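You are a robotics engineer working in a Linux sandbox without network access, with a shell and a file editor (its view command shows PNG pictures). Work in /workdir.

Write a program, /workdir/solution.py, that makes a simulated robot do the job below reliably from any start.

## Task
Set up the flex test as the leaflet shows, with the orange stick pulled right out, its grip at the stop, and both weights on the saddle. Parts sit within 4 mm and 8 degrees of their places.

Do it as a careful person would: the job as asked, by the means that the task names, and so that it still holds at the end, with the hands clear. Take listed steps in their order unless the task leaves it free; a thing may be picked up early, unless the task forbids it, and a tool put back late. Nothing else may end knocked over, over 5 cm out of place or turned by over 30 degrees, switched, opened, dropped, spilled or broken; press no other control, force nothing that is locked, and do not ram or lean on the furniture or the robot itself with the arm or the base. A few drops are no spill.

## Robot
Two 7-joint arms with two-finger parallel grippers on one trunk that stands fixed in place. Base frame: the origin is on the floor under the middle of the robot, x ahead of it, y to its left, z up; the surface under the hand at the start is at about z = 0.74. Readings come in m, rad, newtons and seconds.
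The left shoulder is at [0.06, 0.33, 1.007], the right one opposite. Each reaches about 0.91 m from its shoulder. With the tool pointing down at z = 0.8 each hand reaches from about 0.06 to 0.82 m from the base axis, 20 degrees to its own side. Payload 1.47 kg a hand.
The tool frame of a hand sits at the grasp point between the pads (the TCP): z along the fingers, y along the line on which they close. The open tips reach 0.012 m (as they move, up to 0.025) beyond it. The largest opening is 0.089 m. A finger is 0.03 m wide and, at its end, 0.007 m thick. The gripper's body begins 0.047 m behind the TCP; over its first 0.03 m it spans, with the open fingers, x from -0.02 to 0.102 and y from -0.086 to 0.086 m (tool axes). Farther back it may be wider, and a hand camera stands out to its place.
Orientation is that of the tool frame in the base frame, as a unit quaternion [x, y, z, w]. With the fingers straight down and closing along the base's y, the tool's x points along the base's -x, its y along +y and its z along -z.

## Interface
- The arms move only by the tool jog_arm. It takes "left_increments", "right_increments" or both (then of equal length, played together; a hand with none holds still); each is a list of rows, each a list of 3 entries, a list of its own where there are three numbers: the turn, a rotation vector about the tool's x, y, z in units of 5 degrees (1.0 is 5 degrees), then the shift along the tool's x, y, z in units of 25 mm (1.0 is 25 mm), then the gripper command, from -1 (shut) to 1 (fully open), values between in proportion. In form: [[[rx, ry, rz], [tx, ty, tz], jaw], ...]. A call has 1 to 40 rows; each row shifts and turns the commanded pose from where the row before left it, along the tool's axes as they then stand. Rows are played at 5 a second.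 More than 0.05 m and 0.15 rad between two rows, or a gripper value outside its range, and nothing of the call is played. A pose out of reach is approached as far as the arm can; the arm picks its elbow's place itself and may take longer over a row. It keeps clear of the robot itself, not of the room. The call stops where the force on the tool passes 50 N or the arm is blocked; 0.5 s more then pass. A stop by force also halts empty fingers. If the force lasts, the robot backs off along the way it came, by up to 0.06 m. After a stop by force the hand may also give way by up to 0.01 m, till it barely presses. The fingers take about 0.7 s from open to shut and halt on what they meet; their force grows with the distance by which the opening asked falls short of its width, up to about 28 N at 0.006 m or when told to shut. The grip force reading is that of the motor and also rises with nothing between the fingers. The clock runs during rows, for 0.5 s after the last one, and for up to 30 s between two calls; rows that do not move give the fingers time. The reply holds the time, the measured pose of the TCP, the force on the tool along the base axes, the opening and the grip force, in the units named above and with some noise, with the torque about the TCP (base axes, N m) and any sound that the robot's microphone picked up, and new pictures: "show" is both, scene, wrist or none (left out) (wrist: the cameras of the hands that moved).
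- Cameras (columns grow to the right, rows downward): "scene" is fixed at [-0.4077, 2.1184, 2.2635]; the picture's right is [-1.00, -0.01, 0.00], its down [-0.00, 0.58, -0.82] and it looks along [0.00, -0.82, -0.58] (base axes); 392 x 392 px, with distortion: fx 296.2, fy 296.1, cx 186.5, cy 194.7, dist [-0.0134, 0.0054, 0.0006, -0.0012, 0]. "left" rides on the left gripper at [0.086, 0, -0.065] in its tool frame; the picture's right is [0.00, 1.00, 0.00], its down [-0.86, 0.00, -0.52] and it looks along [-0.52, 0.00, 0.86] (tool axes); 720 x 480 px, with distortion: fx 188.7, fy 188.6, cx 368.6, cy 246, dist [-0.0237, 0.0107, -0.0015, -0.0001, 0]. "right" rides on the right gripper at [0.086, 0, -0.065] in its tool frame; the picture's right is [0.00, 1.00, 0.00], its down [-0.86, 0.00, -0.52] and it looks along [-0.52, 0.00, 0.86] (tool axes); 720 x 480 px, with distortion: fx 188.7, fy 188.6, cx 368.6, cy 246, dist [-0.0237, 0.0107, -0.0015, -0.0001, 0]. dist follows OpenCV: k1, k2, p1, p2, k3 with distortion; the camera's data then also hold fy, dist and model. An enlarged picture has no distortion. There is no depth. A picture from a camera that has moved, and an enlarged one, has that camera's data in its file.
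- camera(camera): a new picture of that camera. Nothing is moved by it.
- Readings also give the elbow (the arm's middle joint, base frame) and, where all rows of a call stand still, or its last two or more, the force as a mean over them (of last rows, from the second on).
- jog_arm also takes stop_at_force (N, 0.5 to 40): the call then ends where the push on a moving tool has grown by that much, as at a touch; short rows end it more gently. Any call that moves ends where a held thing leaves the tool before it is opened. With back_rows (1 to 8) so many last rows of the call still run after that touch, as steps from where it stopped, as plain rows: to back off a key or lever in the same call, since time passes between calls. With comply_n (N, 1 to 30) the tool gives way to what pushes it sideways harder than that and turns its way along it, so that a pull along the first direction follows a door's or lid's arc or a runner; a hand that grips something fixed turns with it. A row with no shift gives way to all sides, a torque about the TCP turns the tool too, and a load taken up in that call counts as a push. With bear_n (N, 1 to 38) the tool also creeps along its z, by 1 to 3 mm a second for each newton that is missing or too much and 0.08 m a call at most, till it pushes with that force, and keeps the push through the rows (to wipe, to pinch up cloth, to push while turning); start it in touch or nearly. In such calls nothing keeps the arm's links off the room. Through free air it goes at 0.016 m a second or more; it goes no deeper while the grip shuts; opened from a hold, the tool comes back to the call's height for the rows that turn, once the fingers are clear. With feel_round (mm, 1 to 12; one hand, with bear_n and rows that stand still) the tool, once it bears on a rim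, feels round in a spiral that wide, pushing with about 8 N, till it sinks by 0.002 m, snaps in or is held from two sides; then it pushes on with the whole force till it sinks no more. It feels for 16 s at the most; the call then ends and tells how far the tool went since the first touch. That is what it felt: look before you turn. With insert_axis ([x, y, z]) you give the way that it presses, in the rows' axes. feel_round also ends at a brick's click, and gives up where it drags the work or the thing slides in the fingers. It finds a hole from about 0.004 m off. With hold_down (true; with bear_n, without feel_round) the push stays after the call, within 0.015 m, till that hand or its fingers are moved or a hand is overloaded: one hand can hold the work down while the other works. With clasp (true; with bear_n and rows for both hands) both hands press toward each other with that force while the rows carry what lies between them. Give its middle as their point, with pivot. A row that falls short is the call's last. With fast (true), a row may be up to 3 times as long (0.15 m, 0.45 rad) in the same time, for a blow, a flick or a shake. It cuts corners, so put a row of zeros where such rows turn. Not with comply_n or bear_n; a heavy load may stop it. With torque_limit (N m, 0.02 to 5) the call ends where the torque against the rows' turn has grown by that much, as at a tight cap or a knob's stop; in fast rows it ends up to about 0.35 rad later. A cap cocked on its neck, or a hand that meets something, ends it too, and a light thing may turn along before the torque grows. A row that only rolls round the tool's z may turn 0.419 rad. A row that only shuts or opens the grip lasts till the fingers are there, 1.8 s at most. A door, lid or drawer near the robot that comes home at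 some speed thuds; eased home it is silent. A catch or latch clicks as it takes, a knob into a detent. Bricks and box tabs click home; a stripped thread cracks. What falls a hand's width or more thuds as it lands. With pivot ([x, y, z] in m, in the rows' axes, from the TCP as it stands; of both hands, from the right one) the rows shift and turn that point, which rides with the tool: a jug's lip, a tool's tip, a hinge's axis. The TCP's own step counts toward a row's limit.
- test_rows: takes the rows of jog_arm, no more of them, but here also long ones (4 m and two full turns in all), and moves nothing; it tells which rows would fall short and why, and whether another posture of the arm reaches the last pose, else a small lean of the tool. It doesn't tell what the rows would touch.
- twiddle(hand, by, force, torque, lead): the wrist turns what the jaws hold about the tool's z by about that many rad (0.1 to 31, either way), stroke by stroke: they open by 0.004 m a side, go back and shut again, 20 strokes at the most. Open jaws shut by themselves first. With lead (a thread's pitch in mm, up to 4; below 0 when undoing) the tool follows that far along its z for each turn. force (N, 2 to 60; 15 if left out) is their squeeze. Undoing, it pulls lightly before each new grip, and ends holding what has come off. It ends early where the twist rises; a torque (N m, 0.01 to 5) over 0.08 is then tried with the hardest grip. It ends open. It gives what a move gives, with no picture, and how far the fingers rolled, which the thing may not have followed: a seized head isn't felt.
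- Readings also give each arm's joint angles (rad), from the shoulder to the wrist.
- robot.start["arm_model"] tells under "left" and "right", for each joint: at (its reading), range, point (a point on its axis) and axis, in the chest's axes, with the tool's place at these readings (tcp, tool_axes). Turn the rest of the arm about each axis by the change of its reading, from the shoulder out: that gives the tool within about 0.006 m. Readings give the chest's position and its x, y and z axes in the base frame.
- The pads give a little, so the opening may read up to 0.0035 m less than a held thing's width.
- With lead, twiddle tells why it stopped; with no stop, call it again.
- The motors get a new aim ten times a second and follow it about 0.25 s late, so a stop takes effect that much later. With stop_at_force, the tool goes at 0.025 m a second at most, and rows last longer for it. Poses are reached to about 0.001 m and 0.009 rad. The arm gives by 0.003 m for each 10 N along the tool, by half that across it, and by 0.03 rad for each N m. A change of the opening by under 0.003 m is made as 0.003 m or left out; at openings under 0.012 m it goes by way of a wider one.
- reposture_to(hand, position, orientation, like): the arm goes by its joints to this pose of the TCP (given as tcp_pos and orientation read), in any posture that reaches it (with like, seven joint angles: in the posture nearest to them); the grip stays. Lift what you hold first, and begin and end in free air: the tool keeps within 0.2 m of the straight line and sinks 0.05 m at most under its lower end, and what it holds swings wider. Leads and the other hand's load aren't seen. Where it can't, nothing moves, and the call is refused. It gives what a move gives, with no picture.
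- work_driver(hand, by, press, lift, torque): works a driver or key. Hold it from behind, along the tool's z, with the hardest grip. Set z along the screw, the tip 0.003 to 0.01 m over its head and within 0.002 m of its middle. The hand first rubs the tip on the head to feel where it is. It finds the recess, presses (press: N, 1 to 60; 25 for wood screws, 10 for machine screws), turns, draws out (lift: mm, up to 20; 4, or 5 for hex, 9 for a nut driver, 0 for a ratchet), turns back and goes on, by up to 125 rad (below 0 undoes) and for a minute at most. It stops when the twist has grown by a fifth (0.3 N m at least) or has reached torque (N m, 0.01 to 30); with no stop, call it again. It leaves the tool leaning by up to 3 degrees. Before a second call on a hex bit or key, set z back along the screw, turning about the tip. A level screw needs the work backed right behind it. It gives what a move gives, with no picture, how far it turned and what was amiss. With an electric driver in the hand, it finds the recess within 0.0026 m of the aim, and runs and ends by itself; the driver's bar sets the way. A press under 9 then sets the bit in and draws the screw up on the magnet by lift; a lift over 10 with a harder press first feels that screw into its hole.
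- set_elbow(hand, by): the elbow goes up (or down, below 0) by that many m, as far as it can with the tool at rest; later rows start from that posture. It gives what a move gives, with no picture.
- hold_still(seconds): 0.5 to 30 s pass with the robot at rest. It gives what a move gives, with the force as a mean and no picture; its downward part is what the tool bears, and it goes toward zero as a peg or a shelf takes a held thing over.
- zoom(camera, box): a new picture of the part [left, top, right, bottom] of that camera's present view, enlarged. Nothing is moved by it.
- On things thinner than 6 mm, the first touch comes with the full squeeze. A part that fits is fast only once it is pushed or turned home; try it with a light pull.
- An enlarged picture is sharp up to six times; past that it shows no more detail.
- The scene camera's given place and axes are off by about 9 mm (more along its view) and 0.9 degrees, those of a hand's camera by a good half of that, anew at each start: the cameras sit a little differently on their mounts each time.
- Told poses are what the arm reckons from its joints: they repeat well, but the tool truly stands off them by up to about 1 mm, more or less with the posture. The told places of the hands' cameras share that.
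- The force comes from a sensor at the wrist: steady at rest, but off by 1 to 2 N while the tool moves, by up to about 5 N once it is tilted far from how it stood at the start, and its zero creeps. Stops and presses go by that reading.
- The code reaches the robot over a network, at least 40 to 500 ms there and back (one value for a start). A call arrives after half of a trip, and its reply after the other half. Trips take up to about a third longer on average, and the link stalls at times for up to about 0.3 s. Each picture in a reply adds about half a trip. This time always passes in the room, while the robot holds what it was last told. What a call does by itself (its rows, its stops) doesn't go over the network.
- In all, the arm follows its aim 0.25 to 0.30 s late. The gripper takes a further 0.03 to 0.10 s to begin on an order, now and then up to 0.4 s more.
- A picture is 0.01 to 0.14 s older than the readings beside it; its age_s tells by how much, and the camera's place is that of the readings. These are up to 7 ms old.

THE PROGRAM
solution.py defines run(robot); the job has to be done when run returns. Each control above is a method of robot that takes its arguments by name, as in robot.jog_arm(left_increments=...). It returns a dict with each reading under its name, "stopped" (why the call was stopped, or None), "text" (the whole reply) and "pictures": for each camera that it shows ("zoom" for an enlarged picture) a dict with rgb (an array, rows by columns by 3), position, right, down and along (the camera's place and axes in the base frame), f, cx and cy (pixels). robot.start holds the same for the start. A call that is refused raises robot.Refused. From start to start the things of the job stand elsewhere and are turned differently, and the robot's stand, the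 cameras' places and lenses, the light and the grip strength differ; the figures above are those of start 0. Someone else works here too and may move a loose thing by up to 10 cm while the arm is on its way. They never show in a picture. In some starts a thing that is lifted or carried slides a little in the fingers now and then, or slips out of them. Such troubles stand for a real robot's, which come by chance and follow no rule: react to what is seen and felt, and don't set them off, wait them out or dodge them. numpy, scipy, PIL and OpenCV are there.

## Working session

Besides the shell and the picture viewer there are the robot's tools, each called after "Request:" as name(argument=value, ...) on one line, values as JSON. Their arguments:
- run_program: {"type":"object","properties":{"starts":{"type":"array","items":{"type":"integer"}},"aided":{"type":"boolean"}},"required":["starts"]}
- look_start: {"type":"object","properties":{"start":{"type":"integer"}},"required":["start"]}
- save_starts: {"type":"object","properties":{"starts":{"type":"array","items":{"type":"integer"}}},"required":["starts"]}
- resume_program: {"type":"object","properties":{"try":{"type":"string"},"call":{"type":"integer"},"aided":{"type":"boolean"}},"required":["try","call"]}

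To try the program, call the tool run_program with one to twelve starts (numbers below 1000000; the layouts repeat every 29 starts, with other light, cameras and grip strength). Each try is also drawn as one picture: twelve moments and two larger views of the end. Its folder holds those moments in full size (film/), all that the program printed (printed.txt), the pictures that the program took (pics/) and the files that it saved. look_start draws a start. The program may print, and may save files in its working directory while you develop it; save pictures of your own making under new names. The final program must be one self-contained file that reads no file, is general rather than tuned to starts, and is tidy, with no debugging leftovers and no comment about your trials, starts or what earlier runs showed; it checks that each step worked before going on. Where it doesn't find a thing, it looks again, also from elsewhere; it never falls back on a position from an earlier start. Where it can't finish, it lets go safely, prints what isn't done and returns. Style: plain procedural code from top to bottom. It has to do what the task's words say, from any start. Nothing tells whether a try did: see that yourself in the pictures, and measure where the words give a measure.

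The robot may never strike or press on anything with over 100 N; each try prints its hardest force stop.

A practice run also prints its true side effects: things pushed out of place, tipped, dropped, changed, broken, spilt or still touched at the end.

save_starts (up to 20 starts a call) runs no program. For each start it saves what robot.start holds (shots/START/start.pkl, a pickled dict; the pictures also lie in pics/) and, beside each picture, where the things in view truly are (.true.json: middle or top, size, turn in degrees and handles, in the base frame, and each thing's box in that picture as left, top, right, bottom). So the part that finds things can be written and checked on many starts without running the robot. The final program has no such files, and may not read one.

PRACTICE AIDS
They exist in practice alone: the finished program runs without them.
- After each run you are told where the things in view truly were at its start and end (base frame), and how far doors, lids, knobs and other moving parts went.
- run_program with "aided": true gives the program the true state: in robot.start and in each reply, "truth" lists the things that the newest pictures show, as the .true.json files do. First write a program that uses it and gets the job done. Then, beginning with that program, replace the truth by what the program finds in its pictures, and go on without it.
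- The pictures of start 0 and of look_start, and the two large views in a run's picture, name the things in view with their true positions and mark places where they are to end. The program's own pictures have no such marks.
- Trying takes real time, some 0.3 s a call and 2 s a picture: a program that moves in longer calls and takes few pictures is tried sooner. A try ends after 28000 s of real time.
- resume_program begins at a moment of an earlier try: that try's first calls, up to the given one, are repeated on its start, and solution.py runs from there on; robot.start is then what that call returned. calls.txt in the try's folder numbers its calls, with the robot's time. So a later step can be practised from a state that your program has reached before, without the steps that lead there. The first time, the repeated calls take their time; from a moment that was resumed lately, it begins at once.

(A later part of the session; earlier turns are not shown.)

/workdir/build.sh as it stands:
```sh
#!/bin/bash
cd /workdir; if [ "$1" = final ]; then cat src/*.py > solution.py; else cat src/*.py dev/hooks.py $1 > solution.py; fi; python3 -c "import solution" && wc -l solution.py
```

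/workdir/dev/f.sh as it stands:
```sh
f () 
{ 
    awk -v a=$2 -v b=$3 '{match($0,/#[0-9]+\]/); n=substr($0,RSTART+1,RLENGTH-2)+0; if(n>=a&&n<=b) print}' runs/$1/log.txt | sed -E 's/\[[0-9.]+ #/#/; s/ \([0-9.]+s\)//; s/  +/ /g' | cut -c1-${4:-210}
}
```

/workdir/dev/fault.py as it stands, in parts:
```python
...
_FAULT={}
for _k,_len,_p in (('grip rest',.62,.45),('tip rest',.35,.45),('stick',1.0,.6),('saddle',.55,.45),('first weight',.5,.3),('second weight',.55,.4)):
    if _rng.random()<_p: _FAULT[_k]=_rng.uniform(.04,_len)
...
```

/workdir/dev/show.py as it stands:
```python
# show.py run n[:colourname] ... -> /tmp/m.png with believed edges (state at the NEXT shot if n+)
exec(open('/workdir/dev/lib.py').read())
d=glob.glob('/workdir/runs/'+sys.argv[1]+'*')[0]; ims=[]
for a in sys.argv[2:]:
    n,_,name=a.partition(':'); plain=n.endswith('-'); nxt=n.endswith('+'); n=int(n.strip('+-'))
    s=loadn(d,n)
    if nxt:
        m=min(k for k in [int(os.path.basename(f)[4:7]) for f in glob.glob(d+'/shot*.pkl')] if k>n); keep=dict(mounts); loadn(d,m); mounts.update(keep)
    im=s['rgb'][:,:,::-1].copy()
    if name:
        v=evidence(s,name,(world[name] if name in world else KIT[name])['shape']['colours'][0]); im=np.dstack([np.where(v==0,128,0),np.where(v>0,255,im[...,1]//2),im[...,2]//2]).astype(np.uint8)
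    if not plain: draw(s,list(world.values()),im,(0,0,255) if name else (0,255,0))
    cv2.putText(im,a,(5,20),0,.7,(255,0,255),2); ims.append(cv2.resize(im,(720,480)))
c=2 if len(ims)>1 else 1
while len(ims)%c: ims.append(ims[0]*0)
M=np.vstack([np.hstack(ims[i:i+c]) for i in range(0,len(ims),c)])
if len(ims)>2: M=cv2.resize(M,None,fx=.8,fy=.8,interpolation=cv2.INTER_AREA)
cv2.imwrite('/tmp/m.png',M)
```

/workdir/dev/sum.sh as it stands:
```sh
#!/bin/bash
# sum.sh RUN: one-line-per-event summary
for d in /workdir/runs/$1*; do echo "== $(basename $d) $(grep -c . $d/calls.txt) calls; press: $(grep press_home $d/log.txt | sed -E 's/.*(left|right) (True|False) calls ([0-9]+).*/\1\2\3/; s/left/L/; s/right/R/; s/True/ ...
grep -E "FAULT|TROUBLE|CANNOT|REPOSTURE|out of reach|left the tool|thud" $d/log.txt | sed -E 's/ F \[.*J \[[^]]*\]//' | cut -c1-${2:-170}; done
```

Request:
run_program(starts=[58,59,60,61,64,67,68,69,70,49,50,51], aided=true)

```text
start 58: the program ran to its end; ended at 445 s after 247 calls; force stops 0; side effects: none; picture: runs/028_start58/film.png
truly, at the start (base frame, m): flex test bed middle [0.566, 0.121, 0.797], turned -98.0 degrees; orange test stick middle [0.628, 0.491, 0.775], turned 6.0 degrees; grip rest middle [0.578, -0.206, 0.77], turned 23.0 degrees; tip rest middle [0.571, -0.275, 0.771], turned -92.0 degrees; load saddle middle [0.68, -0.213, 0.777], turned 20.0 degrees; disc weight middle [0.496, -0.181, 0.757], turned 180.0 degrees; disc weight middle [0.376, -0.328, 0.748], turned 118.0 degrees; weight board middle [0.587, -0.236, 0.744], turned -92.0 degrees
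truly, at the end (base frame, m): flex test bed middle [0.566, 0.121, 0.797], turned -98.0 degrees; orange test stick middle [0.584, 0.253, 0.802], turned -98.0 degrees; grip rest middle [0.591, 0.304, 0.781], turned 82.0 degrees; tip rest middle [0.537, -0.081, 0.782], turned -98.0 degrees; load saddle middle [0.563, 0.101, 0.837], turned 82.0 degrees; disc weight middle [0.562, 0.101, 0.831], turned -99.0 degrees; disc weight middle [0.562, 0.102, 0.847], turned 119.0 degrees; folded blue t-shirt middle [0.403, 0.906, 0.769], turned -89.0 degrees; stick board middle [0.654, 0.492, 0.756], turned -84.0 degrees; folded blue t-shirt middle [0.42, 0.911, 0.749], turned -91.0 degrees
truly, parts that move: orange test stick middle section slides from 0 (shut) to 120 (open) mm: 0 at the start, 0 to 120 on the way, 120 at the end; orange test stick tip section slides from 0 (shut) to 120 (open) mm: 0 at the start, 0 to 120 on the way, 120 at the end
The flex test is set up.

start 59: the program ran to its end; ended at 467 s after 228 calls; force stops 0; side effects: none; picture: runs/028_start59/film.png
truly, at the start (base frame, m): flex test bed middle [0.591, 0.271, 0.797], turned -87.0 degrees; orange test stick middle [0.603, 0.633, 0.775], turned 9.0 degrees; grip rest middle [0.605, -0.053, 0.77], turned -91.0 degrees; tip rest middle [0.58, -0.116, 0.771], turned -9.0 degrees; load saddle middle [0.711, -0.108, 0.777], turned -91.0 degrees; disc weight middle [0.482, 0.045, 0.748], turned 127.0 degrees; disc weight middle [0.546, -0.231, 0.748], turned 87.0 degrees; weight board middle [0.62, -0.093, 0.744], turned -91.0 degrees
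truly, at the end (base frame, m): flex test bed middle [0.591, 0.271, 0.797], turned -87.0 degrees; orange test stick middle [0.585, 0.404, 0.802], turned -87.0 degrees; grip rest middle [0.583, 0.456, 0.781], turned -87.0 degrees; tip rest middle [0.601, 0.066, 0.782], turned -87.0 degrees; load saddle middle [0.593, 0.251, 0.837], turned -87.0 degrees; disc weight middle [0.594, 0.251, 0.831], turned 159.0 degrees; disc weight middle [0.594, 0.251, 0.847], turned 120.0 degrees; stick board middle [0.628, 0.637, 0.756], turned -81.0 degrees
truly, parts that move: orange test stick middle section slides from 0 (shut) to 120 (open) mm: 0 at the start, 0 to 120 on the way, 120 at the end; orange test stick tip section slides from 0 (shut) to 120 (open) mm: 0 at the start, 0 to 120 on the way, 120 at the end
The flex test is set up.

start 60: the program ran to its end; ended at 412 s after 226 calls; force stops 0; side effects: none; picture: runs/028_start60/film.png
truly, at the start (base frame, m): flex test bed middle [0.591, 0.218, 0.797], turned -90.0 degrees; orange test stick middle [0.612, 0.558, 0.775], turned -1.0 degrees; grip rest middle [0.581, -0.104, 0.77], turned -178.0 degrees; tip rest middle [0.634, -0.169, 0.771], turned 24.0 degrees; load saddle middle [0.739, -0.112, 0.777], turned -70.0 degrees; disc weight middle [0.405, -0.018, 0.748], turned 139.0 degrees; disc weight middle [0.406, -0.176, 0.748], turned -153.0 degrees; weight board middle [0.627, -0.138, 0.744], turned -87.0 degrees
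truly, at the end (base frame, m): flex test bed middle [0.591, 0.218, 0.797], turned -90.0 degrees; orange test stick middle [0.592, 0.352, 0.802], turned -90.0 degrees; grip rest middle [0.592, 0.404, 0.781], turned -90.0 degrees; tip rest middle [0.591, 0.014, 0.782], turned 90.0 degrees; load saddle middle [0.592, 0.198, 0.837], turned -90.0 degrees; disc weight middle [0.591, 0.198, 0.847], turned 169.0 degrees; disc weight middle [0.592, 0.197, 0.831], turned -78.0 degrees; stick board middle [0.637, 0.556, 0.756], turned -91.0 degrees
truly, parts that move: orange test stick middle section slides from 0 (shut) to 120 (open) mm: 0 at the start, 0 to 120 on the way, 120 at the end; orange test stick tip section slides from 0 (shut) to 120 (open) mm: 0 at the start, 0 to 120 on the way, 120 at the end
The flex test is set up.

start 61: the program ran to its end; ended at 618 s after 343 calls; force stops 0; side effects: none; picture: runs/028_start61/film.png
truly, at the start (base frame, m): flex test bed middle [0.607, 0.208, 0.797], turned -89.0 degrees; orange test stick middle [0.62, 0.552, 0.775], turned 2.0 degrees; grip rest middle [0.6, -0.1, 0.77], turned -90.0 degrees; tip rest middle [0.604, -0.151, 0.771], turned 83.0 degrees; load saddle middle [0.731, -0.047, 0.775], turned 145.0 degrees; disc weight middle [0.38, 0.03, 0.748], turned -42.0 degrees; disc weight middle [0.478, -0.178, 0.757], turned -169.0 degrees; weight board middle [0.615, -0.14, 0.744], turned -90.0 degrees
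truly, at the end (base frame, m): flex test bed middle [0.607, 0.208, 0.797], turned -89.0 degrees; orange test stick middle [0.605, 0.341, 0.802], turned -89.0 degrees; grip rest middle [0.604, 0.392, 0.781], turned 91.0 degrees; tip rest middle [0.611, 0.002, 0.782], turned 91.0 degrees; load saddle middle [0.608, 0.188, 0.837], turned 91.0 degrees; disc weight middle [0.609, 0.188, 0.847], turned 19.0 degrees; disc weight middle [0.609, 0.187, 0.831], turned -138.0 degrees; stick board middle [0.645, 0.553, 0.756], turned -88.0 degrees
truly, parts that move: orange test stick middle section slides from 0 (shut) to 120 (open) mm: 0 at the start, 0 to 120 on the way, 120 at the end; orange test stick tip section slides from 0 (shut) to 120 (open) mm: 0 at the start, 0 to 120 on the way, 120 at the end
Trouble with the tip rest: the tip rest slipped in the right hand
Trouble with the tip rest: the tip rest slipped in the right hand
Trouble with the saddle: the saddle slipped in the right hand
The flex test is set up.

start 64: the program ran to its end; ended at 635 s after 322 calls; force stops 0; side effects: none; picture: runs/028_start64/film.png
truly, at the start (base frame, m): flex test bed middle [0.574, 0.228, 0.797], turned -96.0 degrees; orange test stick middle [0.617, 0.594, 0.775], turned 2.0 degrees; grip rest middle [0.585, -0.093, 0.77], turned -93.0 degrees; tip rest middle [0.569, -0.147, 0.771], turned 151.0 degrees; load saddle middle [0.711, -0.182, 0.777], turned -81.0 degrees; disc weight middle [0.51, -0.069, 0.757], turned 89.0 degrees; disc weight middle [0.367, -0.217, 0.748], turned 97.0 degrees
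truly, at the end (base frame, m): flex test bed middle [0.574, 0.228, 0.797], turned -96.0 degrees; orange test stick middle [0.588, 0.361, 0.802], turned -96.0 degrees; grip rest middle [0.594, 0.413, 0.781], turned 84.0 degrees; tip rest middle [0.553, 0.025, 0.782], turned 84.0 degrees; load saddle middle [0.573, 0.208, 0.837], turned -96.0 degrees; disc weight middle [0.573, 0.208, 0.831], turned 65.0 degrees; disc weight middle [0.573, 0.208, 0.847], turned 39.0 degrees; stick board middle [0.643, 0.595, 0.756], turned -88.0 degrees
truly, parts that move: orange test stick middle section slides from 0 (shut) to 120 (open) mm: 0 at the start, 0 to 120 on the way, 120 at the end; orange test stick tip section slides from 0 (shut) to 120 (open) mm: 0 at the start, 0 to 120 on the way, 120 at the end
Trouble with the grip rest: the grip rest slipped in the left hand
Trouble with the first weight: the first weight slipped in the left hand
Trouble with the second weight: the jaws did not close on the second weight as expected
The flex test is set up.

start 67: the program ran to its end; ended at 407 s after 230 calls; force stops 0; side effects: none; picture: runs/028_start67/film.png
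truly, at the start (base frame, m): flex test bed middle [0.57, 0.168, 0.797], turned -87.0 degrees; orange test stick middle [0.59, 0.529, 0.775], turned -6.0 degrees; grip rest middle [0.593, -0.159, 0.77], turned -89.0 degrees; tip rest middle [0.594, -0.239, 0.771], turned -89.0 degrees; load saddle middle [0.71, -0.132, 0.777], turned -119.0 degrees; disc weight middle [0.516, -0.158, 0.757], turned 84.0 degrees; disc weight middle [0.681, -0.236, 0.757], turned -157.0 degrees
truly, at the end (base frame, m): flex test bed middle [0.57, 0.168, 0.797], turned -87.0 degrees; orange test stick middle [0.564, 0.302, 0.802], turned -87.0 degrees; grip rest middle [0.561, 0.354, 0.781], turned -87.0 degrees; tip rest middle [0.58, -0.037, 0.782], turned -87.0 degrees; load saddle middle [0.571, 0.149, 0.837], turned -87.0 degrees; disc weight middle [0.571, 0.148, 0.831], turned 116.0 degrees; disc weight middle [0.572, 0.149, 0.847], turned -139.0 degrees; stick board middle [0.615, 0.525, 0.756], turned -97.0 degrees
truly, parts that move: orange test stick middle section slides from 0 (shut) to 120 (open) mm: 0 at the start, 0 to 120 on the way, 120 at the end; orange test stick tip section slides from 0 (shut) to 120 (open) mm: 0 at the start, 0 to 120 on the way, 120 at the end
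The flex test is set up.

start 68: the program ran to its end; ended at 393 s after 239 calls; force stops 0; side effects: none; picture: runs/028_start68/film.png
truly, at the start (base frame, m): flex test bed middle [0.545, 0.225, 0.797], turned -101.0 degrees; orange test stick middle [0.608, 0.586, 0.775], turned 6.0 degrees; grip rest middle [0.62, -0.093, 0.77], turned -92.0 degrees; tip rest middle [0.617, -0.173, 0.771], turned -92.0 degrees; load saddle middle [0.735, -0.175, 0.777], turned 52.0 degrees; disc weight middle [0.524, -0.131, 0.757], turned -51.0 degrees; disc weight middle [0.567, -0.24, 0.748], turned 15.0 degrees; flex test leaflet middle [0.787, 0.256, 0.873], turned -82.0 degrees
truly, at the end (base frame, m): flex test bed middle [0.545, 0.225, 0.797], turned -101.0 degrees; orange test stick middle [0.571, 0.355, 0.802], turned -101.0 degrees; grip rest middle [0.582, 0.406, 0.781], turned -101.0 degrees; tip rest middle [0.504, 0.024, 0.782], turned -102.0 degrees; load saddle middle [0.541, 0.205, 0.837], turned 79.0 degrees; disc weight middle [0.54, 0.205, 0.831], turned -17.0 degrees; disc weight middle [0.542, 0.205, 0.847], turned -48.0 degrees; stick board middle [0.633, 0.589, 0.756], turned -84.0 degrees
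truly, parts that move: orange test stick middle section slides from 0 (shut) to 120 (open) mm: 0 at the start, 0 to 120 on the way, 120 at the end; orange test stick tip section slides from 0 (shut) to 120 (open) mm: 0 at the start, 0 to 120 on the way, 120 at the end
The flex test is set up.

start 69: the program ran to its end; ended at 438 s after 230 calls; force stops 0; side effects: none; picture: runs/028_start69/film.png
truly, at the start (base frame, m): flex test bed middle [0.579, 0.219, 0.797], turned -96.0 degrees; orange test stick middle [0.582, 0.59, 0.775], turned 2.0 degrees; grip rest middle [0.602, -0.112, 0.77], turned -93.0 degrees; tip rest middle [0.58, -0.186, 0.771], turned 111.0 degrees; load saddle middle [0.702, -0.123, 0.777], turned 36.0 degrees; disc weight middle [0.512, -0.107, 0.757], turned -93.0 degrees; disc weight middle [0.496, -0.241, 0.753], turned 65.0 degrees; weight board middle [0.615, -0.152, 0.744], turned -93.0 degrees; flex test leaflet middle [0.817, 0.224, 0.873], turned -88.0 degrees
truly, at the end (base frame, m): flex test bed middle [0.579, 0.219, 0.797], turned -96.0 degrees; orange test stick middle [0.594, 0.352, 0.802], turned -96.0 degrees; grip rest middle [0.6, 0.403, 0.781], turned -96.0 degrees; tip rest middle [0.557, 0.016, 0.782], turned 84.0 degrees; load saddle middle [0.577, 0.2, 0.837], turned 84.0 degrees; disc weight middle [0.578, 0.199, 0.831], turned -58.0 degrees; disc weight middle [0.576, 0.2, 0.847], turned 149.0 degrees; stick board middle [0.608, 0.591, 0.756], turned -88.0 degrees
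truly, parts that move: orange test stick middle section slides from 0 (shut) to 120 (open) mm: 0 at the start, 0 to 120 on the way, 120 at the end; orange test stick tip section slides from 0 (shut) to 120 (open) mm: 0 at the start, 0 to 120 on the way, 120 at the end
The flex test is set up.

start 70: the program ran to its end; ended at 454 s after 285 calls; force stops 0; side effects: none; picture: runs/028_start70/film.png
truly, at the start (base frame, m): flex test bed middle [0.561, 0.228, 0.797], turned -87.0 degrees; orange test stick middle [0.612, 0.571, 0.775], turned 1.0 degrees; grip rest middle [0.612, -0.107, 0.77], turned 106.0 degrees; tip rest middle [0.588, -0.174, 0.771], turned -89.0 degrees; load saddle middle [0.726, -0.138, 0.777], turned 63.0 degrees; disc weight middle [0.477, -0.104, 0.757], turned -6.0 degrees; disc weight middle [0.643, -0.306, 0.748], turned 50.0 degrees; weight board middle [0.603, -0.134, 0.744], turned -89.0 degrees; flex test leaflet middle [0.792, 0.237, 0.873], turned -99.0 degrees
truly, at the end (base frame, m): flex test bed middle [0.561, 0.228, 0.797], turned -87.0 degrees; orange test stick middle [0.553, 0.361, 0.802], turned -87.0 degrees; grip rest middle [0.551, 0.413, 0.781], turned 93.0 degrees; tip rest middle [0.572, 0.023, 0.782], turned -87.0 degrees; load saddle middle [0.562, 0.208, 0.837], turned 93.0 degrees; disc weight middle [0.563, 0.208, 0.847], turned 22.0 degrees; disc weight middle [0.562, 0.209, 0.831], turned 54.0 degrees; stick board middle [0.638, 0.573, 0.756], turned -89.0 degrees
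truly, parts that move: orange test stick middle section slides from 0 (shut) to 120 (open) mm: 0 at the start, 0 to 120 on the way, 119.9 at the end; orange test stick tip section slides from 0 (shut) to 120 (open) mm: 0 at the start, 0 to 120 on the way, 120 at the end
Trouble with the stick: the stick slipped in the left hand
The flex test is set up.

start 49: the program ran to its end; ended at 462 s after 242 calls; force stops 0; side effects: none; picture: runs/028_start49/film.png
truly, at the start (base frame, m): flex test bed middle [0.565, 0.212, 0.797], turned -91.0 degrees; orange test stick middle [0.628, 0.578, 0.775], turned 12.0 degrees; grip rest middle [0.596, -0.124, 0.77], turned 82.0 degrees; tip rest middle [0.6, -0.18, 0.771], turned -90.0 degrees; load saddle middle [0.702, -0.077, 0.777], turned -53.0 degrees; disc weight middle [0.446, 0.01, 0.748], turned 55.0 degrees; disc weight middle [0.311, -0.087, 0.748], turned 16.0 degrees; flex test leaflet middle [0.769, 0.215, 0.873], turned -101.0 degrees; weight board middle [0.615, -0.14, 0.744], turned -90.0 degrees
truly, at the end (base frame, m): flex test bed middle [0.565, 0.212, 0.797], turned -91.0 degrees; orange test stick middle [0.568, 0.345, 0.802], turned -91.0 degrees; grip rest middle [0.568, 0.396, 0.781], turned -91.0 degrees; tip rest middle [0.563, 0.007, 0.782], turned -91.0 degrees; load saddle middle [0.566, 0.191, 0.837], turned -91.0 degrees; disc weight middle [0.566, 0.191, 0.847], turned 91.0 degrees; disc weight middle [0.566, 0.192, 0.831], turned 90.0 degrees; stick board middle [0.653, 0.584, 0.756], turned -78.0 degrees
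truly, parts that move: orange test stick middle section slides from 0 (shut) to 120 (open) mm: 0 at the start, 0 to 120 on the way, 120 at the end; orange test stick tip section slides from 0 (shut) to 120 (open) mm: 0 at the start, 0 to 120 on the way, 120 at the end
The flex test is set up.

start 50: the program ran to its end; ended at 515 s after 260 calls; force stops 0; side effects: none; picture: runs/028_start50/film.png
truly, at the start (base frame, m): flex test bed middle [0.597, 0.168, 0.797], turned 90.0 degrees; orange test stick middle [0.594, 0.54, 0.775], turned 9.0 degrees; grip rest middle [0.566, -0.15, 0.77], turned -92.0 degrees; tip rest middle [0.626, -0.225, 0.771], turned -167.0 degrees; load saddle middle [0.712, -0.191, 0.777], turned -179.0 degrees; disc weight middle [0.489, -0.131, 0.757], turned -127.0 degrees; disc weight middle [0.432, -0.235, 0.757], turned 39.0 degrees
truly, at the end (base frame, m): flex test bed middle [0.597, 0.168, 0.797], turned 90.0 degrees; orange test stick middle [0.597, 0.035, 0.802], turned 90.0 degrees; grip rest middle [0.597, -0.017, 0.781], turned -90.0 degrees; tip rest middle [0.597, 0.373, 0.782], turned -90.0 degrees; load saddle middle [0.598, 0.188, 0.837], turned 90.0 degrees; disc weight middle [0.598, 0.187, 0.847], turned -67.0 degrees; disc weight middle [0.599, 0.188, 0.831], turned 114.0 degrees; stick board middle [0.619, 0.543, 0.756], turned -81.0 degrees; orange test stick tip section middle [0.597, 0.333, 0.802], slid to 0.12 (shut 0.0, open 0.12)
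truly, parts that move: orange test stick middle section slides from 0 (shut) to 120 (open) mm: 0 at the start, 0 to 120 on the way, 120 at the end; orange test stick tip section slides from 0 (shut) to 120 (open) mm: 0 at the start, 0 to 120 on the way, 120 at the end
The flex test is set up.

start 51: the program ran to its end; ended at 521 s after 306 calls; force stops 0; side effects: none; picture: runs/028_start51/film.png
truly, at the start (base frame, m): flex test bed middle [0.542, 0.218, 0.797], turned -79.0 degrees; orange test stick middle [0.588, 0.593, 0.775], turned -3.0 degrees; grip rest middle [0.618, -0.096, 0.77], turned 54.0 degrees; tip rest middle [0.607, -0.189, 0.771], turned 12.0 degrees; load saddle middle [0.711, -0.191, 0.777], turned -32.0 degrees; disc weight middle [0.478, -0.142, 0.757], turned 53.0 degrees; disc weight middle [0.491, -0.215, 0.757], turned 9.0 degrees; weight board middle [0.609, -0.139, 0.744], turned -88.0 degrees
truly, at the end (base frame, m): flex test bed middle [0.542, 0.218, 0.797], turned -79.0 degrees; orange test stick middle [0.516, 0.349, 0.802], turned -79.0 degrees; grip rest middle [0.506, 0.399, 0.781], turned 101.0 degrees; tip rest middle [0.582, 0.018, 0.782], turned -79.0 degrees; load saddle middle [0.546, 0.198, 0.837], turned -79.0 degrees; disc weight middle [0.547, 0.198, 0.847], turned 100.0 degrees; disc weight middle [0.545, 0.199, 0.831], turned 39.0 degrees; stick board middle [0.613, 0.59, 0.756], turned -94.0 degrees
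truly, parts that move: orange test stick middle section slides from 0 (shut) to 120 (open) mm: 0 at the start, 0 to 120 on the way, 120 at the end; orange test stick tip section slides from 0 (shut) to 120 (open) mm: 0 at the start, 0 to 120 on the way, 120 at the end
Trouble with the tip rest: the tip rest slipped in the right hand
Trouble with the first weight: the first weight slipped in the left hand
The flex test is set up.
```

```bash
cd /workdir && dev/sum.sh 028 150 | grep -v "REPOSTURE\|left the tool"; sed -i "s/(('grip rest',.62,.45),('tip rest',.35,.45),('stick',1.0,.6),('saddle',.55,.45),('first weight',.5,.3),('second weight',.55,.4))/(('grip rest',.62,.2),('tip rest',.35,.3),('stick',1.0,.85),('saddle',.55,.7),('first weight',.5,.5),('second weight',.55,.5))/" dev/fault.py && ./build.sh dev/fault.py
```

```text
== 028_start49 242 calls; press: L3 R15 R4 L4 L3  gap: True True 
== 028_start50 260 calls; press: R3 L3 R4 L4 L3  gap: True True 
== 028_start51 306 calls; press: L3 L4 R4 R4 L3  gap: True True 
[97.2 #59] TROUBLE in travel the tip rest slipped in the right hand
[218.3 #121] can_follow CANNOT left [0.36 0.19 0.82] (0.8s)
[385.3 #195] TROUBLE in travel the first weight slipped in the left hand
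== 028_start58 247 calls; press: L4 R18 R4 L4 R7  gap: True True 
== 028_start59 228 calls; press: L3 R3 L6 L4 L3  gap: True True 
== 028_start60 226 calls; press: L3 R3 R4 L4 L3  gap: True True 
== 028_start61 343 calls; press: L3 L5 L4 L4 L3  gap: True True 
[116.3 #60] TROUBLE in travel the tip rest slipped in the right hand
[199.0 #92] TROUBLE in travel the tip rest slipped in the right hand
[437.6 #203] TROUBLE in travel the saddle slipped in the right hand
== 028_start64 322 calls; press: L3 R3 R4 L4 L3  gap: True True 
[55.2 #33] TROUBLE in pick the grip rest slipped in the left hand
[420.1 #188] TROUBLE in pick the first weight slipped in the left hand
[531.8 #234] TROUBLE in close_on the jaws did not close on the second weight as expected
== 028_start67 230 calls; press: L3 R3 R4 L6 R3  gap: True True 
== 028_start68 239 calls; press: L3 R3 R4 L6 R5  gap: True True 
[140.8 #87] can_follow CANNOT left [0.36 0.19 0.82] (1.1s)
== 028_start69 230 calls; press: L4 R3 R4 L4 L3  gap: True True 
== 028_start70 285 calls; press: L3 R3 R4 R4 L3  gap: True True 
[148.5 #90] can_follow CANNOT left [0.36 0.19 0.82] (1.0s)
[194.7 #106] TROUBLE in travel the stick slipped in the left hand
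1896 solution.py
```

Request:
run_program(starts=[52,54,55,56,57,82,79,75,62,63], aided=true)

```text
start 52: the program ran to its end; ended at 542 s after 327 calls; force stops 0; side effects: none; picture: runs/029_start52/film.png
truly, at the start (base frame, m): flex test bed middle [0.647, 0.166, 0.797], turned -89.0 degrees; orange test stick middle [0.685, 0.539, 0.775], turned -9.0 degrees; grip rest middle [0.65, -0.15, 0.77], turned -90.0 degrees; tip rest middle [0.701, -0.234, 0.771], turned -105.0 degrees; load saddle middle [0.75, -0.139, 0.777], turned 2.0 degrees; disc weight middle [0.535, 0.006, 0.748], turned 142.0 degrees; disc weight middle [0.441, -0.233, 0.748], turned 113.0 degrees; weight board middle [0.665, -0.19, 0.744], turned -90.0 degrees
truly, at the end (base frame, m): flex test bed middle [0.647, 0.166, 0.797], turned -89.0 degrees; orange test stick middle [0.685, 0.539, 0.775], turned -9.0 degrees; grip rest middle [0.642, 0.351, 0.781], turned -88.0 degrees; tip rest middle [0.658, -0.06, 0.773], turned -75.0 degrees; load saddle middle [0.75, -0.139, 0.777], turned 2.0 degrees; disc weight middle [0.535, 0.006, 0.748], turned 142.0 degrees; disc weight middle [0.441, -0.233, 0.748], turned 113.0 degrees; orange test stick middle section middle [0.715, 0.534, 0.775], slid to 0.0 (shut 0.0, open 0.12)
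truly, parts that move: orange test stick middle section slides from 0 (shut) to 120 (open) mm: 0 at the start, 0 to 0 on the way, 0 at the end; orange test stick tip section slides from 0 (shut) to 120 (open) mm: 0 at the start, 0 to 0 on the way, 0 at the end
FAULT grip rest [ 0.61 -0.13  0.84]
Trouble with the grip rest: the grip rest slipped in the left hand
FAULT tip rest [ 0.65 -0.04  0.84]
Trouble with the tip rest: the tip rest slipped in the right hand
Trouble with the tip rest: no hand can get at the tip rest
Trouble with the tip rest: no hand can get at the tip rest
Trouble with the tip rest: no hand can get at the tip rest
Trouble with the tip rest: no hand can get at the tip rest
Trouble with the tip rest: no hand can get at the tip rest
Trouble with the tip rest: no hand can get at the tip rest
Trouble with the tip rest: no hand can get at the tip rest
Trouble with the tip rest: no hand can get at the tip rest
Trouble with the tip rest: no hand can get at the tip rest
Stopping: gave up on the tip rest
Not seen in place: tip rest, stick, saddle, first weight, second weight

start 54: the program ran to its end; ended at 671 s after 390 calls; force stops 0; side effects: none; picture: runs/029_start54/film.png
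truly, at the start (base frame, m): flex test bed middle [0.572, 0.216, 0.797], turned -91.0 degrees; orange test stick middle [0.6, 0.574, 0.775], turned 0.0 degrees; grip rest middle [0.575, -0.103, 0.77], turned -88.0 degrees; tip rest middle [0.577, -0.183, 0.771], turned -88.0 degrees; load saddle middle [0.717, -0.082, 0.777], turned 22.0 degrees; disc weight middle [0.441, 0.086, 0.748], turned 43.0 degrees; disc weight middle [0.466, -0.187, 0.757], turned 83.0 degrees; weight board middle [0.591, -0.142, 0.744], turned -88.0 degrees; flex test leaflet middle [0.797, 0.241, 0.873], turned -74.0 degrees
truly, at the end (base frame, m): flex test bed middle [0.572, 0.216, 0.797], turned -91.0 degrees; orange test stick middle [0.575, 0.349, 0.802], turned -91.0 degrees; grip rest middle [0.576, 0.401, 0.781], turned 89.0 degrees; tip rest middle [0.568, 0.011, 0.782], turned -91.0 degrees; load saddle middle [0.572, 0.196, 0.837], turned 89.0 degrees; disc weight middle [0.573, 0.195, 0.847], turned 97.0 degrees; disc weight middle [0.573, 0.195, 0.831], turned 142.0 degrees; stick board middle [0.626, 0.574, 0.756], turned -90.0 degrees
truly, parts that move: orange test stick middle section slides from 0 (shut) to 120 (open) mm: 0 at the start, 0 to 120 on the way, 120 at the end; orange test stick tip section slides from 0 (shut) to 120 (open) mm: 0 at the start, 0 to 120 on the way, 120 at the end
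FAULT tip rest [ 0.57 -0.03  0.84]
Trouble with the tip rest: the tip rest slipped in the right hand
FAULT stick [0.25 0.09 0.87]
Trouble with the stick: the stick slipped in the left hand
FAULT second weight [0.46 0.24 0.9 ]
Trouble with the second weight: the second weight slipped in the left hand
The flex test is set up.

start 55: the program ran to its end; ended at 593 s after 337 calls; force stops 0; side effects: none; picture: runs/029_start55/film.png
truly, at the start (base frame, m): flex test bed middle [0.554, 0.223, 0.797], turned -86.0 degrees; orange test stick middle [0.613, 0.593, 0.775], turned 1.0 degrees; grip rest middle [0.614, -0.093, 0.77], turned -91.0 degrees; tip rest middle [0.602, -0.142, 0.771], turned 108.0 degrees; load saddle middle [0.712, -0.231, 0.775], turned 45.0 degrees; disc weight middle [0.567, -0.267, 0.748], turned -83.0 degrees; disc weight middle [0.388, -0.196, 0.748], turned 20.0 degrees
truly, at the end (base frame, m): flex test bed middle [0.554, 0.223, 0.797], turned -86.0 degrees; orange test stick middle [0.545, 0.356, 0.802], turned -86.0 degrees; grip rest middle [0.541, 0.408, 0.781], turned 94.0 degrees; tip rest middle [0.569, 0.019, 0.782], turned 94.0 degrees; load saddle middle [0.556, 0.203, 0.837], turned 94.0 degrees; disc weight middle [0.556, 0.204, 0.847], turned -48.0 degrees; disc weight middle [0.556, 0.203, 0.831], turned -39.0 degrees; stick board middle [0.638, 0.595, 0.756], turned -89.0 degrees
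truly, parts that move: orange test stick middle section slides from 0 (shut) to 120 (open) mm: 0 at the start, 0 to 120 on the way, 120 at the end; orange test stick tip section slides from 0 (shut) to 120 (open) mm: 0 at the start, 0 to 120 on the way, 120 at the end
FAULT stick [0.36 0.1  0.87]
Trouble with the stick: the stick slipped in the left hand
FAULT saddle [ 0.64 -0.01  0.89]
Trouble with the saddle: the saddle slipped in the right hand
FAULT first weight [0.53 0.13 0.89]
Trouble with the first weight: the first weight slipped in the left hand
The flex test is set up.

start 56: the program ran to its end; ended at 707 s after 389 calls; force stops 0; side effects: none; picture: runs/029_start56/film.png
truly, at the start (base frame, m): flex test bed middle [0.599, 0.169, 0.797], turned 82.0 degrees; orange test stick middle [0.661, 0.521, 0.775], turned -3.0 degrees; grip rest middle [0.636, -0.157, 0.77], turned -89.0 degrees; tip rest middle [0.638, -0.237, 0.771], turned -89.0 degrees; load saddle middle [0.731, -0.163, 0.777], turned -141.0 degrees; disc weight middle [0.549, -0.178, 0.757], turned 10.0 degrees; disc weight middle [0.43, -0.304, 0.748], turned -6.0 degrees; weight board middle [0.652, -0.196, 0.744], turned -89.0 degrees; flex test leaflet middle [0.824, 0.211, 0.873], turned -88.0 degrees
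truly, at the end (base frame, m): flex test bed middle [0.599, 0.169, 0.797], turned 82.0 degrees; orange test stick middle [0.579, 0.038, 0.802], turned 82.0 degrees; grip rest middle [0.572, -0.014, 0.781], turned -98.0 degrees; tip rest middle [0.629, 0.372, 0.782], turned 81.0 degrees; load saddle middle [0.602, 0.189, 0.837], turned -98.0 degrees; disc weight middle [0.602, 0.189, 0.831], turned 148.0 degrees; disc weight middle [0.601, 0.189, 0.847], turned 31.0 degrees; orange test stick tip section middle [0.623, 0.332, 0.802], slid to 0.12 (shut 0.0, open 0.12); stick board middle [0.687, 0.518, 0.756], turned -93.0 degrees
truly, parts that move: orange test stick middle section slides from 0 (shut) to 120 (open) mm: 0 at the start, 0 to 120 on the way, 120 at the end; orange test stick tip section slides from 0 (shut) to 120 (open) mm: 0 at the start, 0 to 120 on the way, 120 at the end
Trouble with the tip rest: the tip rest slipped in the left hand
Trouble with the tip rest: the tip rest slipped in the left hand
FAULT saddle [0.65 0.05 0.88]
Trouble with the saddle: the saddle slipped in the right hand
Trouble with the first weight: the first weight slipped in the left hand
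The flex test is set up.

start 57: the program ran to its end; ended at 740 s after 388 calls; force stops 0; side effects: none; picture: runs/029_start57/film.png
truly, at the start (base frame, m): flex test bed middle [0.655, 0.117, 0.797], turned -88.0 degrees; orange test stick middle [0.648, 0.46, 0.775], turned 2.0 degrees; grip rest middle [0.633, -0.226, 0.77], turned -48.0 degrees; tip rest middle [0.627, -0.283, 0.771], turned -92.0 degrees; load saddle middle [0.755, -0.221, 0.777], turned 153.0 degrees; disc weight middle [0.532, -0.043, 0.748], turned -156.0 degrees; disc weight middle [0.456, -0.328, 0.748], turned 165.0 degrees; flex test leaflet middle [0.833, 0.15, 0.873], turned -89.0 degrees
truly, at the end (base frame, m): flex test bed middle [0.655, 0.117, 0.797], turned -88.0 degrees; orange test stick middle [0.65, 0.25, 0.802], turned -88.0 degrees; grip rest middle [0.648, 0.302, 0.781], turned -88.0 degrees; tip rest middle [0.663, -0.088, 0.782], turned -87.0 degrees; disc weight middle [0.532, -0.043, 0.748], turned -156.0 degrees; disc weight middle [0.456, -0.328, 0.748], turned 165.0 degrees; folded blue t-shirt middle [0.454, 0.906, 0.769], turned -89.0 degrees; stick board middle [0.673, 0.46, 0.756], turned -88.0 degrees
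truly, parts that move: orange test stick middle section slides from 0 (shut) to 120 (open) mm: 0 at the start, 0 to 120 on the way, 120 at the end; orange test stick tip section slides from 0 (shut) to 120 (open) mm: 0 at the start, 0 to 120 on the way, 120 at the end
FAULT stick [0.49 0.18 0.87]
Trouble with the stick: the stick slipped in the left hand
FAULT saddle [ 0.71 -0.06  0.88]
Trouble with the saddle: the saddle slipped in the right hand
Trouble with the saddle: no hand can get at the saddle
Trouble with the saddle: no hand can get at the saddle
Trouble with the saddle: no hand can get at the saddle
Trouble with the saddle: no hand can get at the saddle
Trouble with the saddle: no hand can get at the saddle
Trouble with the saddle: no hand can get at the saddle
Trouble with the saddle: no hand can get at the saddle
Trouble with the saddle: no hand can get at the saddle
Trouble with the saddle: no hand can get at the saddle
Stopping: gave up on the saddle
Not seen in place: saddle, first weight, second weight

start 82: the program ran to its end; ended at 960 s after 520 calls; force stops 0; side effects: none; picture: runs/029_start82/film.png
truly, at the start (base frame, m): flex test bed middle [0.64, 0.281, 0.797], turned -92.0 degrees; orange test stick middle [0.684, 0.627, 0.775], turned 2.0 degrees; grip rest middle [0.65, -0.05, 0.77], turned -90.0 degrees; tip rest middle [0.63, -0.114, 0.771], turned -108.0 degrees; load saddle middle [0.742, -0.159, 0.777], turned -20.0 degrees; disc weight middle [0.567, -0.016, 0.757], turned 96.0 degrees; disc weight middle [0.496, -0.237, 0.748], turned -11.0 degrees; weight board middle [0.665, -0.09, 0.744], turned -90.0 degrees
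truly, at the end (base frame, m): flex test bed middle [0.64, 0.281, 0.797], turned -92.0 degrees; orange test stick middle [0.645, 0.414, 0.802], turned -92.0 degrees; grip rest middle [0.646, 0.466, 0.781], turned 88.0 degrees; tip rest middle [0.634, 0.076, 0.782], turned -92.0 degrees; load saddle middle [0.64, 0.261, 0.837], turned -92.0 degrees; disc weight middle [0.64, 0.261, 0.847], turned 6.0 degrees; disc weight middle [0.64, 0.262, 0.831], turned 61.0 degrees
truly, parts that move: orange test stick middle section slides from 0 (shut) to 120 (open) mm: 0 at the start, 0 to 120 on the way, 120 at the end; orange test stick tip section slides from 0 (shut) to 120 (open) mm: 0 at the start, 0 to 120 on the way, 120 at the end
FAULT grip rest [0.5  0.02 0.84]
Trouble with the grip rest: the grip rest slipped in the left hand
Trouble with the grip rest: the grip rest slipped in the left hand
Trouble with the grip rest: the grip rest slipped in the left hand
FAULT tip rest [ 0.63 -0.04  0.84]
Trouble with the tip rest: the tip rest slipped in the right hand
FAULT stick [0.36 0.1  0.81]
Trouble with the stick: the stick slipped in the left hand
FAULT saddle [ 0.47 -0.01  0.87]
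Trouble with the saddle: the saddle slipped in the right hand
FAULT first weight [0.58 0.06 0.84]
Trouble with the first weight: the first weight slipped in the left hand
The flex test is set up.

start 79: the program ran to its end; ended at 757 s after 462 calls; force stops 0; side effects: none; picture: runs/029_start79/film.png
truly, at the start (base frame, m): flex test bed middle [0.597, 0.168, 0.797], turned 90.0 degrees; orange test stick middle [0.594, 0.54, 0.775], turned 9.0 degrees; grip rest middle [0.566, -0.149, 0.77], turned -92.0 degrees; tip rest middle [0.626, -0.225, 0.771], turned -167.0 degrees; load saddle middle [0.712, -0.19, 0.777], turned -179.0 degrees; disc weight middle [0.489, -0.131, 0.757], turned -127.0 degrees; disc weight middle [0.432, -0.235, 0.757], turned 39.0 degrees
truly, at the end (base frame, m): flex test bed middle [0.597, 0.168, 0.797], turned 90.0 degrees; orange test stick middle [0.563, 0.45, 0.752], turned 5.0 degrees; grip rest middle [0.598, -0.017, 0.781], turned -90.0 degrees; tip rest middle [0.598, 0.373, 0.782], turned 90.0 degrees; load saddle middle [0.712, -0.19, 0.777], turned -179.0 degrees; disc weight middle [0.489, -0.131, 0.757], turned -127.0 degrees; disc weight middle [0.432, -0.235, 0.757], turned 39.0 degrees; orange test stick middle section middle [0.594, 0.452, 0.752], slid to 0.0 (shut 0.0, open 0.12); stick board middle [0.622, 0.547, 0.756], turned -82.0 degrees; orange test stick tip section middle [0.62, 0.455, 0.752], slid to 0.0 (shut 0.0, open 0.12)
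truly, parts that move: orange test stick middle section slides from 0 (shut) to 120 (open) mm: 0 at the start, 0 to 0 on the way, 0 at the end; orange test stick tip section slides from 0 (shut) to 120 (open) mm: 0 at the start, 0 to 0 on the way, 0 at the end
Trouble with the tip rest: the tip rest slipped in the left hand
FAULT stick [0.66 0.45 0.84]
Trouble with the stick: the stick slipped in the left hand
Trouble with the stick: the fingers met something beside the stick
Trouble with the stick: the fingers met something beside the stick
Trouble with the stick: the fingers met something beside the stick
Trouble with the stick: the fingers met something beside the stick
Trouble with the stick: the fingers met something beside the stick
Trouble with the stick: the fingers met something beside the stick
Trouble with the stick: the fingers met something beside the stick
Trouble with the stick: the fingers met something beside the stick
Trouble with the stick: the fingers met something beside the stick
Stopping: gave up on the stick
Not seen in place: stick, saddle, first weight, second weight

start 75: the program ran to its end; ended at 757 s after 381 calls; force stops 0; side effects: none; picture: runs/029_start75/film.png
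truly, at the start (base frame, m): flex test bed middle [0.541, 0.206, 0.797], turned -69.0 degrees; orange test stick middle [0.625, 0.576, 0.775], turned 15.0 degrees; grip rest middle [0.586, -0.12, 0.77], turned 120.0 degrees; tip rest middle [0.6, -0.18, 0.771], turned -90.0 degrees; load saddle middle [0.748, -0.155, 0.777], turned 5.0 degrees; disc weight middle [0.677, -0.132, 0.757], turned 153.0 degrees; disc weight middle [0.652, -0.266, 0.748], turned 55.0 degrees
truly, at the end (base frame, m): flex test bed middle [0.541, 0.206, 0.797], turned -69.0 degrees; orange test stick middle [0.495, 0.331, 0.802], turned -70.0 degrees; grip rest middle [0.477, 0.379, 0.781], turned 111.0 degrees; tip rest middle [0.613, 0.014, 0.782], turned -70.0 degrees; load saddle middle [0.548, 0.187, 0.837], turned -69.0 degrees; disc weight middle [0.549, 0.188, 0.831], turned -122.0 degrees; disc weight middle [0.549, 0.187, 0.847], turned -47.0 degrees; stick board middle [0.649, 0.581, 0.756], turned -75.0 degrees
truly, parts that move: orange test stick middle section slides from 0 (shut) to 120 (open) mm: 0 at the start, 0 to 120 on the way, 120 at the end; orange test stick tip section slides from 0 (shut) to 120 (open) mm: 0 at the start, 0 to 120 on the way, 120 at the end
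FAULT grip rest [ 0.59 -0.12  0.84]
Trouble with the grip rest: the grip rest slipped in the left hand
FAULT stick [0.67 0.6  0.87]
Trouble with the stick: the stick slipped in the left hand
FAULT first weight [ 0.54 -0.22  0.83]
Trouble with the first weight: the first weight slipped in the right hand
FAULT second weight [ 0.63 -0.19  0.85]
Trouble with the second weight: the second weight slipped in the right hand
The flex test is set up.

start 62: the program ran to its end; ended at 763 s after 364 calls; force stops 0; side effects: none; picture: runs/029_start62/film.png
truly, at the start (base frame, m): flex test bed middle [0.594, 0.211, 0.797], turned -91.0 degrees; orange test stick middle [0.583, 0.566, 0.775], turned 6.0 degrees; grip rest middle [0.617, -0.14, 0.77], turned -87.0 degrees; tip rest middle [0.6, -0.18, 0.771], turned -90.0 degrees; load saddle middle [0.742, -0.133, 0.777], turned -175.0 degrees; disc weight middle [0.454, 0.083, 0.748], turned 99.0 degrees; disc weight middle [0.487, -0.209, 0.757], turned -163.0 degrees; weight board middle [0.615, -0.14, 0.744], turned -90.0 degrees
truly, at the end (base frame, m): flex test bed middle [0.594, 0.211, 0.797], turned -91.0 degrees; orange test stick middle [0.596, 0.344, 0.802], turned -91.0 degrees; grip rest middle [0.597, 0.396, 0.781], turned 89.0 degrees; tip rest middle [0.59, 0.006, 0.782], turned -91.0 degrees; load saddle middle [0.593, 0.19, 0.837], turned -91.0 degrees; disc weight middle [0.593, 0.191, 0.847], turned -83.0 degrees; disc weight middle [0.593, 0.19, 0.831], turned -127.0 degrees; stick board middle [0.608, 0.568, 0.756], turned -84.0 degrees
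truly, parts that move: orange test stick middle section slides from 0 (shut) to 120 (open) mm: 0 at the start, 0 to 120 on the way, 119.9 at the end; orange test stick tip section slides from 0 (shut) to 120 (open) mm: 0 at the start, 0 to 120 on the way, 119.9 at the end
FAULT stick [0.29 0.01 0.85]
Trouble with the stick: the stick slipped in the left hand
FAULT saddle [ 0.56 -0.14  0.86]
Trouble with the saddle: the saddle slipped in the right hand
FAULT second weight [0.56 0.2  0.9 ]
Trouble with the second weight: the second weight slipped in the left hand
The flex test is set up.

start 63: the program ran to its end; ended at 635 s after 389 calls; force stops 0; side effects: none; picture: runs/029_start63/film.png
truly, at the start (base frame, m): flex test bed middle [0.564, 0.216, 0.797], turned -85.0 degrees; orange test stick middle [0.597, 0.596, 0.775], turned -1.0 degrees; grip rest middle [0.637, -0.103, 0.77], turned 115.0 degrees; tip rest middle [0.651, -0.185, 0.771], turned 108.0 degrees; load saddle middle [0.75, -0.138, 0.777], turned -97.0 degrees; disc weight middle [0.508, -0.115, 0.757], turned -146.0 degrees; disc weight middle [0.531, -0.275, 0.748], turned -26.0 degrees; weight board middle [0.609, -0.144, 0.744], turned -90.0 degrees
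truly, at the end (base frame, m): flex test bed middle [0.564, 0.216, 0.797], turned -85.0 degrees; orange test stick middle [0.554, 0.348, 0.802], turned -85.0 degrees; grip rest middle [0.55, 0.4, 0.781], turned -85.0 degrees; tip rest middle [0.581, 0.012, 0.782], turned 95.0 degrees; load saddle middle [0.657, 0.226, 0.754], turned 155.0 degrees; disc weight middle [0.531, -0.275, 0.748], turned -26.0 degrees; stick board middle [0.622, 0.594, 0.756], turned -91.0 degrees
truly, parts that move: orange test stick middle section slides from 0 (shut) to 120 (open) mm: 0 at the start, 0 to 120 on the way, 119.9 at the end; orange test stick tip section slides from 0 (shut) to 120 (open) mm: 0 at the start, 0 to 120 on the way, 119.8 at the end
FAULT stick [0.48 0.04 0.87]
Trouble with the stick: the stick slipped in the left hand
Trouble with the stick: the fingers met something beside the stick
FAULT saddle [0.56 0.19 0.9 ]
Trouble with the saddle: the saddle slipped in the right hand
Trouble with the saddle: no hand can get at the saddle
Trouble with the saddle: no hand can get at the saddle
Trouble with the saddle: no hand can get at the saddle
Trouble with the saddle: no hand can get at the saddle
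Trouble with the saddle: no hand can get at the saddle
Trouble with the saddle: no hand can get at the saddle
Trouble with the saddle: no hand can get at the saddle
Trouble with the saddle: no hand can get at the saddle
Trouble with the saddle: no hand can get at the saddle
Stopping: gave up on the saddle
Not seen in place: saddle, first weight, second weight
```

```bash
cd /workdir; . dev/f.sh; for s in 52 57 63; do echo == $s; grep -E "FAULT|look_at .* (tip rest|saddle) |TROUBLE" runs/029_start$s/log.txt | sed -E 's/\[[0-9.]+ #/#/; s/ \([0-9.]+s\)//; s/  +/ /g' | cut -c1-170 | awk '/FAULT/{n=0} {if(n++<6)print}' | tail -7; done; echo == 79;  grep -E "FAULT|survey_stick|plan_stick|TROUBLE" runs/029_start79/log.txt | sed -E 's/\[[0-9.]+ #/#/; s/ \([0-9.]+s\)//; s/  +/ /g' | cut -c1-170 | head -16; cat dev/multi.py
```

```text
== 52
#88] look_at right tip rest True at [ 701.2 -233. 771.5] yaw 74.8 tilt 0.0 | err [0.2 1. 0.5] tyaw -105.0 ttilt 0
#96] FAULT tip rest at [ 0.65 -0.04 0.84]
#97] TROUBLE in travel the tip rest slipped in the right hand
#116] look_at right tip rest False 
#117] look_at right tip rest True at [656.2 -59.8 771.9] yaw -99.1 tilt 90.1 | err [-1.8 0.2 -1.1] tyaw -75.0 ttilt 90
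#118] look_at right saddle True at [ 747. -138.2 776.8] yaw 2.0 tilt 0.0 | err [-3. 0.8 -0.2] tyaw 2.0 ttilt 0
#120] TROUBLE in plan_pick no hand can get at the tip rest
== 57
#157] look_at right saddle True at [ 754.6 -221.1 777. ] yaw 153.6 tilt 0.0 | err [-0.4 -0.1 0. ] tyaw 153.0 ttilt 0
#165] FAULT saddle at [ 0.71 -0.06 0.88]
#166] TROUBLE in travel the saddle slipped in the right hand
#180] look_at right saddle True at [ 729.6 -111.4 782.9] yaw 139.7 tilt 20.9 | err [-2.4 -0.4 -0.1] tyaw 139.0 ttilt 22
#185] look_at right saddle True at [ 731.1 -111.4 783.1] yaw 138.6 tilt 22.3 | err [-0.9 -0.4 0.1] tyaw 139.0 ttilt 22
#185] TROUBLE in plan_pick no hand can get at the saddle
#200] look_at right saddle True at [ 728. -112. 785.4] yaw 138.7 tilt 22.0 | err [-4. -1. 2.4] tyaw 139.0 ttilt 22
== 63
#189] look_at right saddle True at [ 750.8 -136.2 777. ] yaw 82.6 tilt 0.0 | err [ 0.8 1.8 -0. ] tyaw -97.0 ttilt 0
#197] FAULT saddle at [0.56 0.19 0.9 ]
#198] TROUBLE in travel the saddle slipped in the right hand
#212] look_at right saddle True at [655.1 225.4 754.8] yaw -25.6 tilt 113.7 | err [-1.9 -0.6 0.8] tyaw 155.0 ttilt 114
#214] TROUBLE in plan_pick no hand can get at the saddle
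#226] look_at right saddle True at [655.2 225.8 754.5] yaw -25.6 tilt 113.6 | err [-1.8 -0.2 0.5] tyaw 155.0 ttilt 114
#228] TROUBLE in plan_pick no hand can get at the saddle
== 79
#74] TROUBLE in travel the tip rest slipped in the left hand
#125] survey_stick at [595.6 540.8 774. ] yaw 8.7 tilt 0.2 | err [ 1.6 0.8 -1. ] tyaw 9.0 ttilt 0
#125] plan_stick left direct True cost 0.2 grasp [142.95 0. 7.21 -54.13 0. 171.67]
#132] FAULT stick at [0.66 0.45 0.84]
#133] TROUBLE in travel the stick slipped in the left hand
#158] survey_stick at [564.2 434.9 751.8] yaw 4.3 tilt 0.2 | err [ 2.2 -0.1 -0.2] tyaw 4.0 ttilt 31
#167] survey_stick at [564.2 450.2 751.8] yaw 4.6 tilt 0.1 | err [ 1.2 0.2 -0.2] tyaw 5.0 ttilt 40
#167] plan_stick left direct True cost 5.1 grasp [131.74 0. 17.19 -31.26 0. 177.27]
#169] TROUBLE in take_stick the fingers met something beside the stick
#193] survey_stick at [564.5 450. 751.8] yaw 4.7 tilt 0.1 | err [ 1.5 0. -0.2] tyaw 5.0 ttilt 40
#193] plan_stick left direct True cost 5.4 grasp [131.74 0. 17.19 -31.26 0. 177.27]
#196] TROUBLE in take_stick the fingers met something beside the stick
#221] survey_stick at [564.5 450.2 751.8] yaw 4.7 tilt 0.0 | err [ 1.5 0.2 -0.2] tyaw 5.0 ttilt 40
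#221] plan_stick left direct True cost 6.1 grasp [131.74 -0. 17.19 -31.26 0. 177.27]
#223] TROUBLE in take_stick the fingers met something beside the stick
#247] survey_stick at [564.3 449.8 751.8] yaw 4.7 tilt 0.0 | err [ 1.3 -0.2 -0.2] tyaw 5.0 ttilt 40
# multi.py run:n[+-][:name] ... -> /tmp/m.png (3 per row, small)
import sys,subprocess,cv2,numpy as np
ims=[]
for a in sys.argv[1:]:
    r,_,rest=a.partition('/')
    subprocess.run(['python3','/workdir/dev/show.py',r,rest],check=True)
    im=cv2.imread('/tmp/m.png'); cv2.putText(im,r,(5,470),0,.7,(255,0,255),2); ims.append(im)
c=2 if len(ims)<=4 else 3
while len(ims)%c: ims.append(ims[0]*0)
M=np.vstack([np.hstack(ims[i:i+c]) for i in range(0,len(ims),c)])
f=min(1,1400/M.shape[1]) if len(ims)>2 else .8
cv2.imwrite('/tmp/m.png',cv2.resize(M,None,fx=f if c==3 else .8,fy=f if c==3 else .8,interpolation=cv2.INTER_AREA))
```

```bash
cd /workdir && . dev/f.sh; f 029_start79 165 170 | grep jog | sed -E 's/J \[[^]]*\]//'; python3 dev/multi.py 029_start52/117 029_start57/185 029_start63/212 029_start79/166- && echo ok
```

```text
#165] jog left 6 {} [0.628, 0.4045, 0.9519] F [0.3, 0.0, 0.6]  w 0.0887 0.1 
#168] jog left 17 {} [0.5871, 0.4516, 0.8402] F [-0.1, 0.1, 0.5]  w 0.0307 0.0 
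#169] jog left 22 {'stop_at_force': 5} [0.5887, 0.452, 0.7773] F [-0.3, 0.2, 0.9]  w 0.0307 0.1 stopped in row 22 (left hand): TOUCH 
#170] jog left 5 {} [0.5887, 0.452, 0.7774] F [-0.1, 0.2, 0.5]  w 0.0447 0.2 
ok
```

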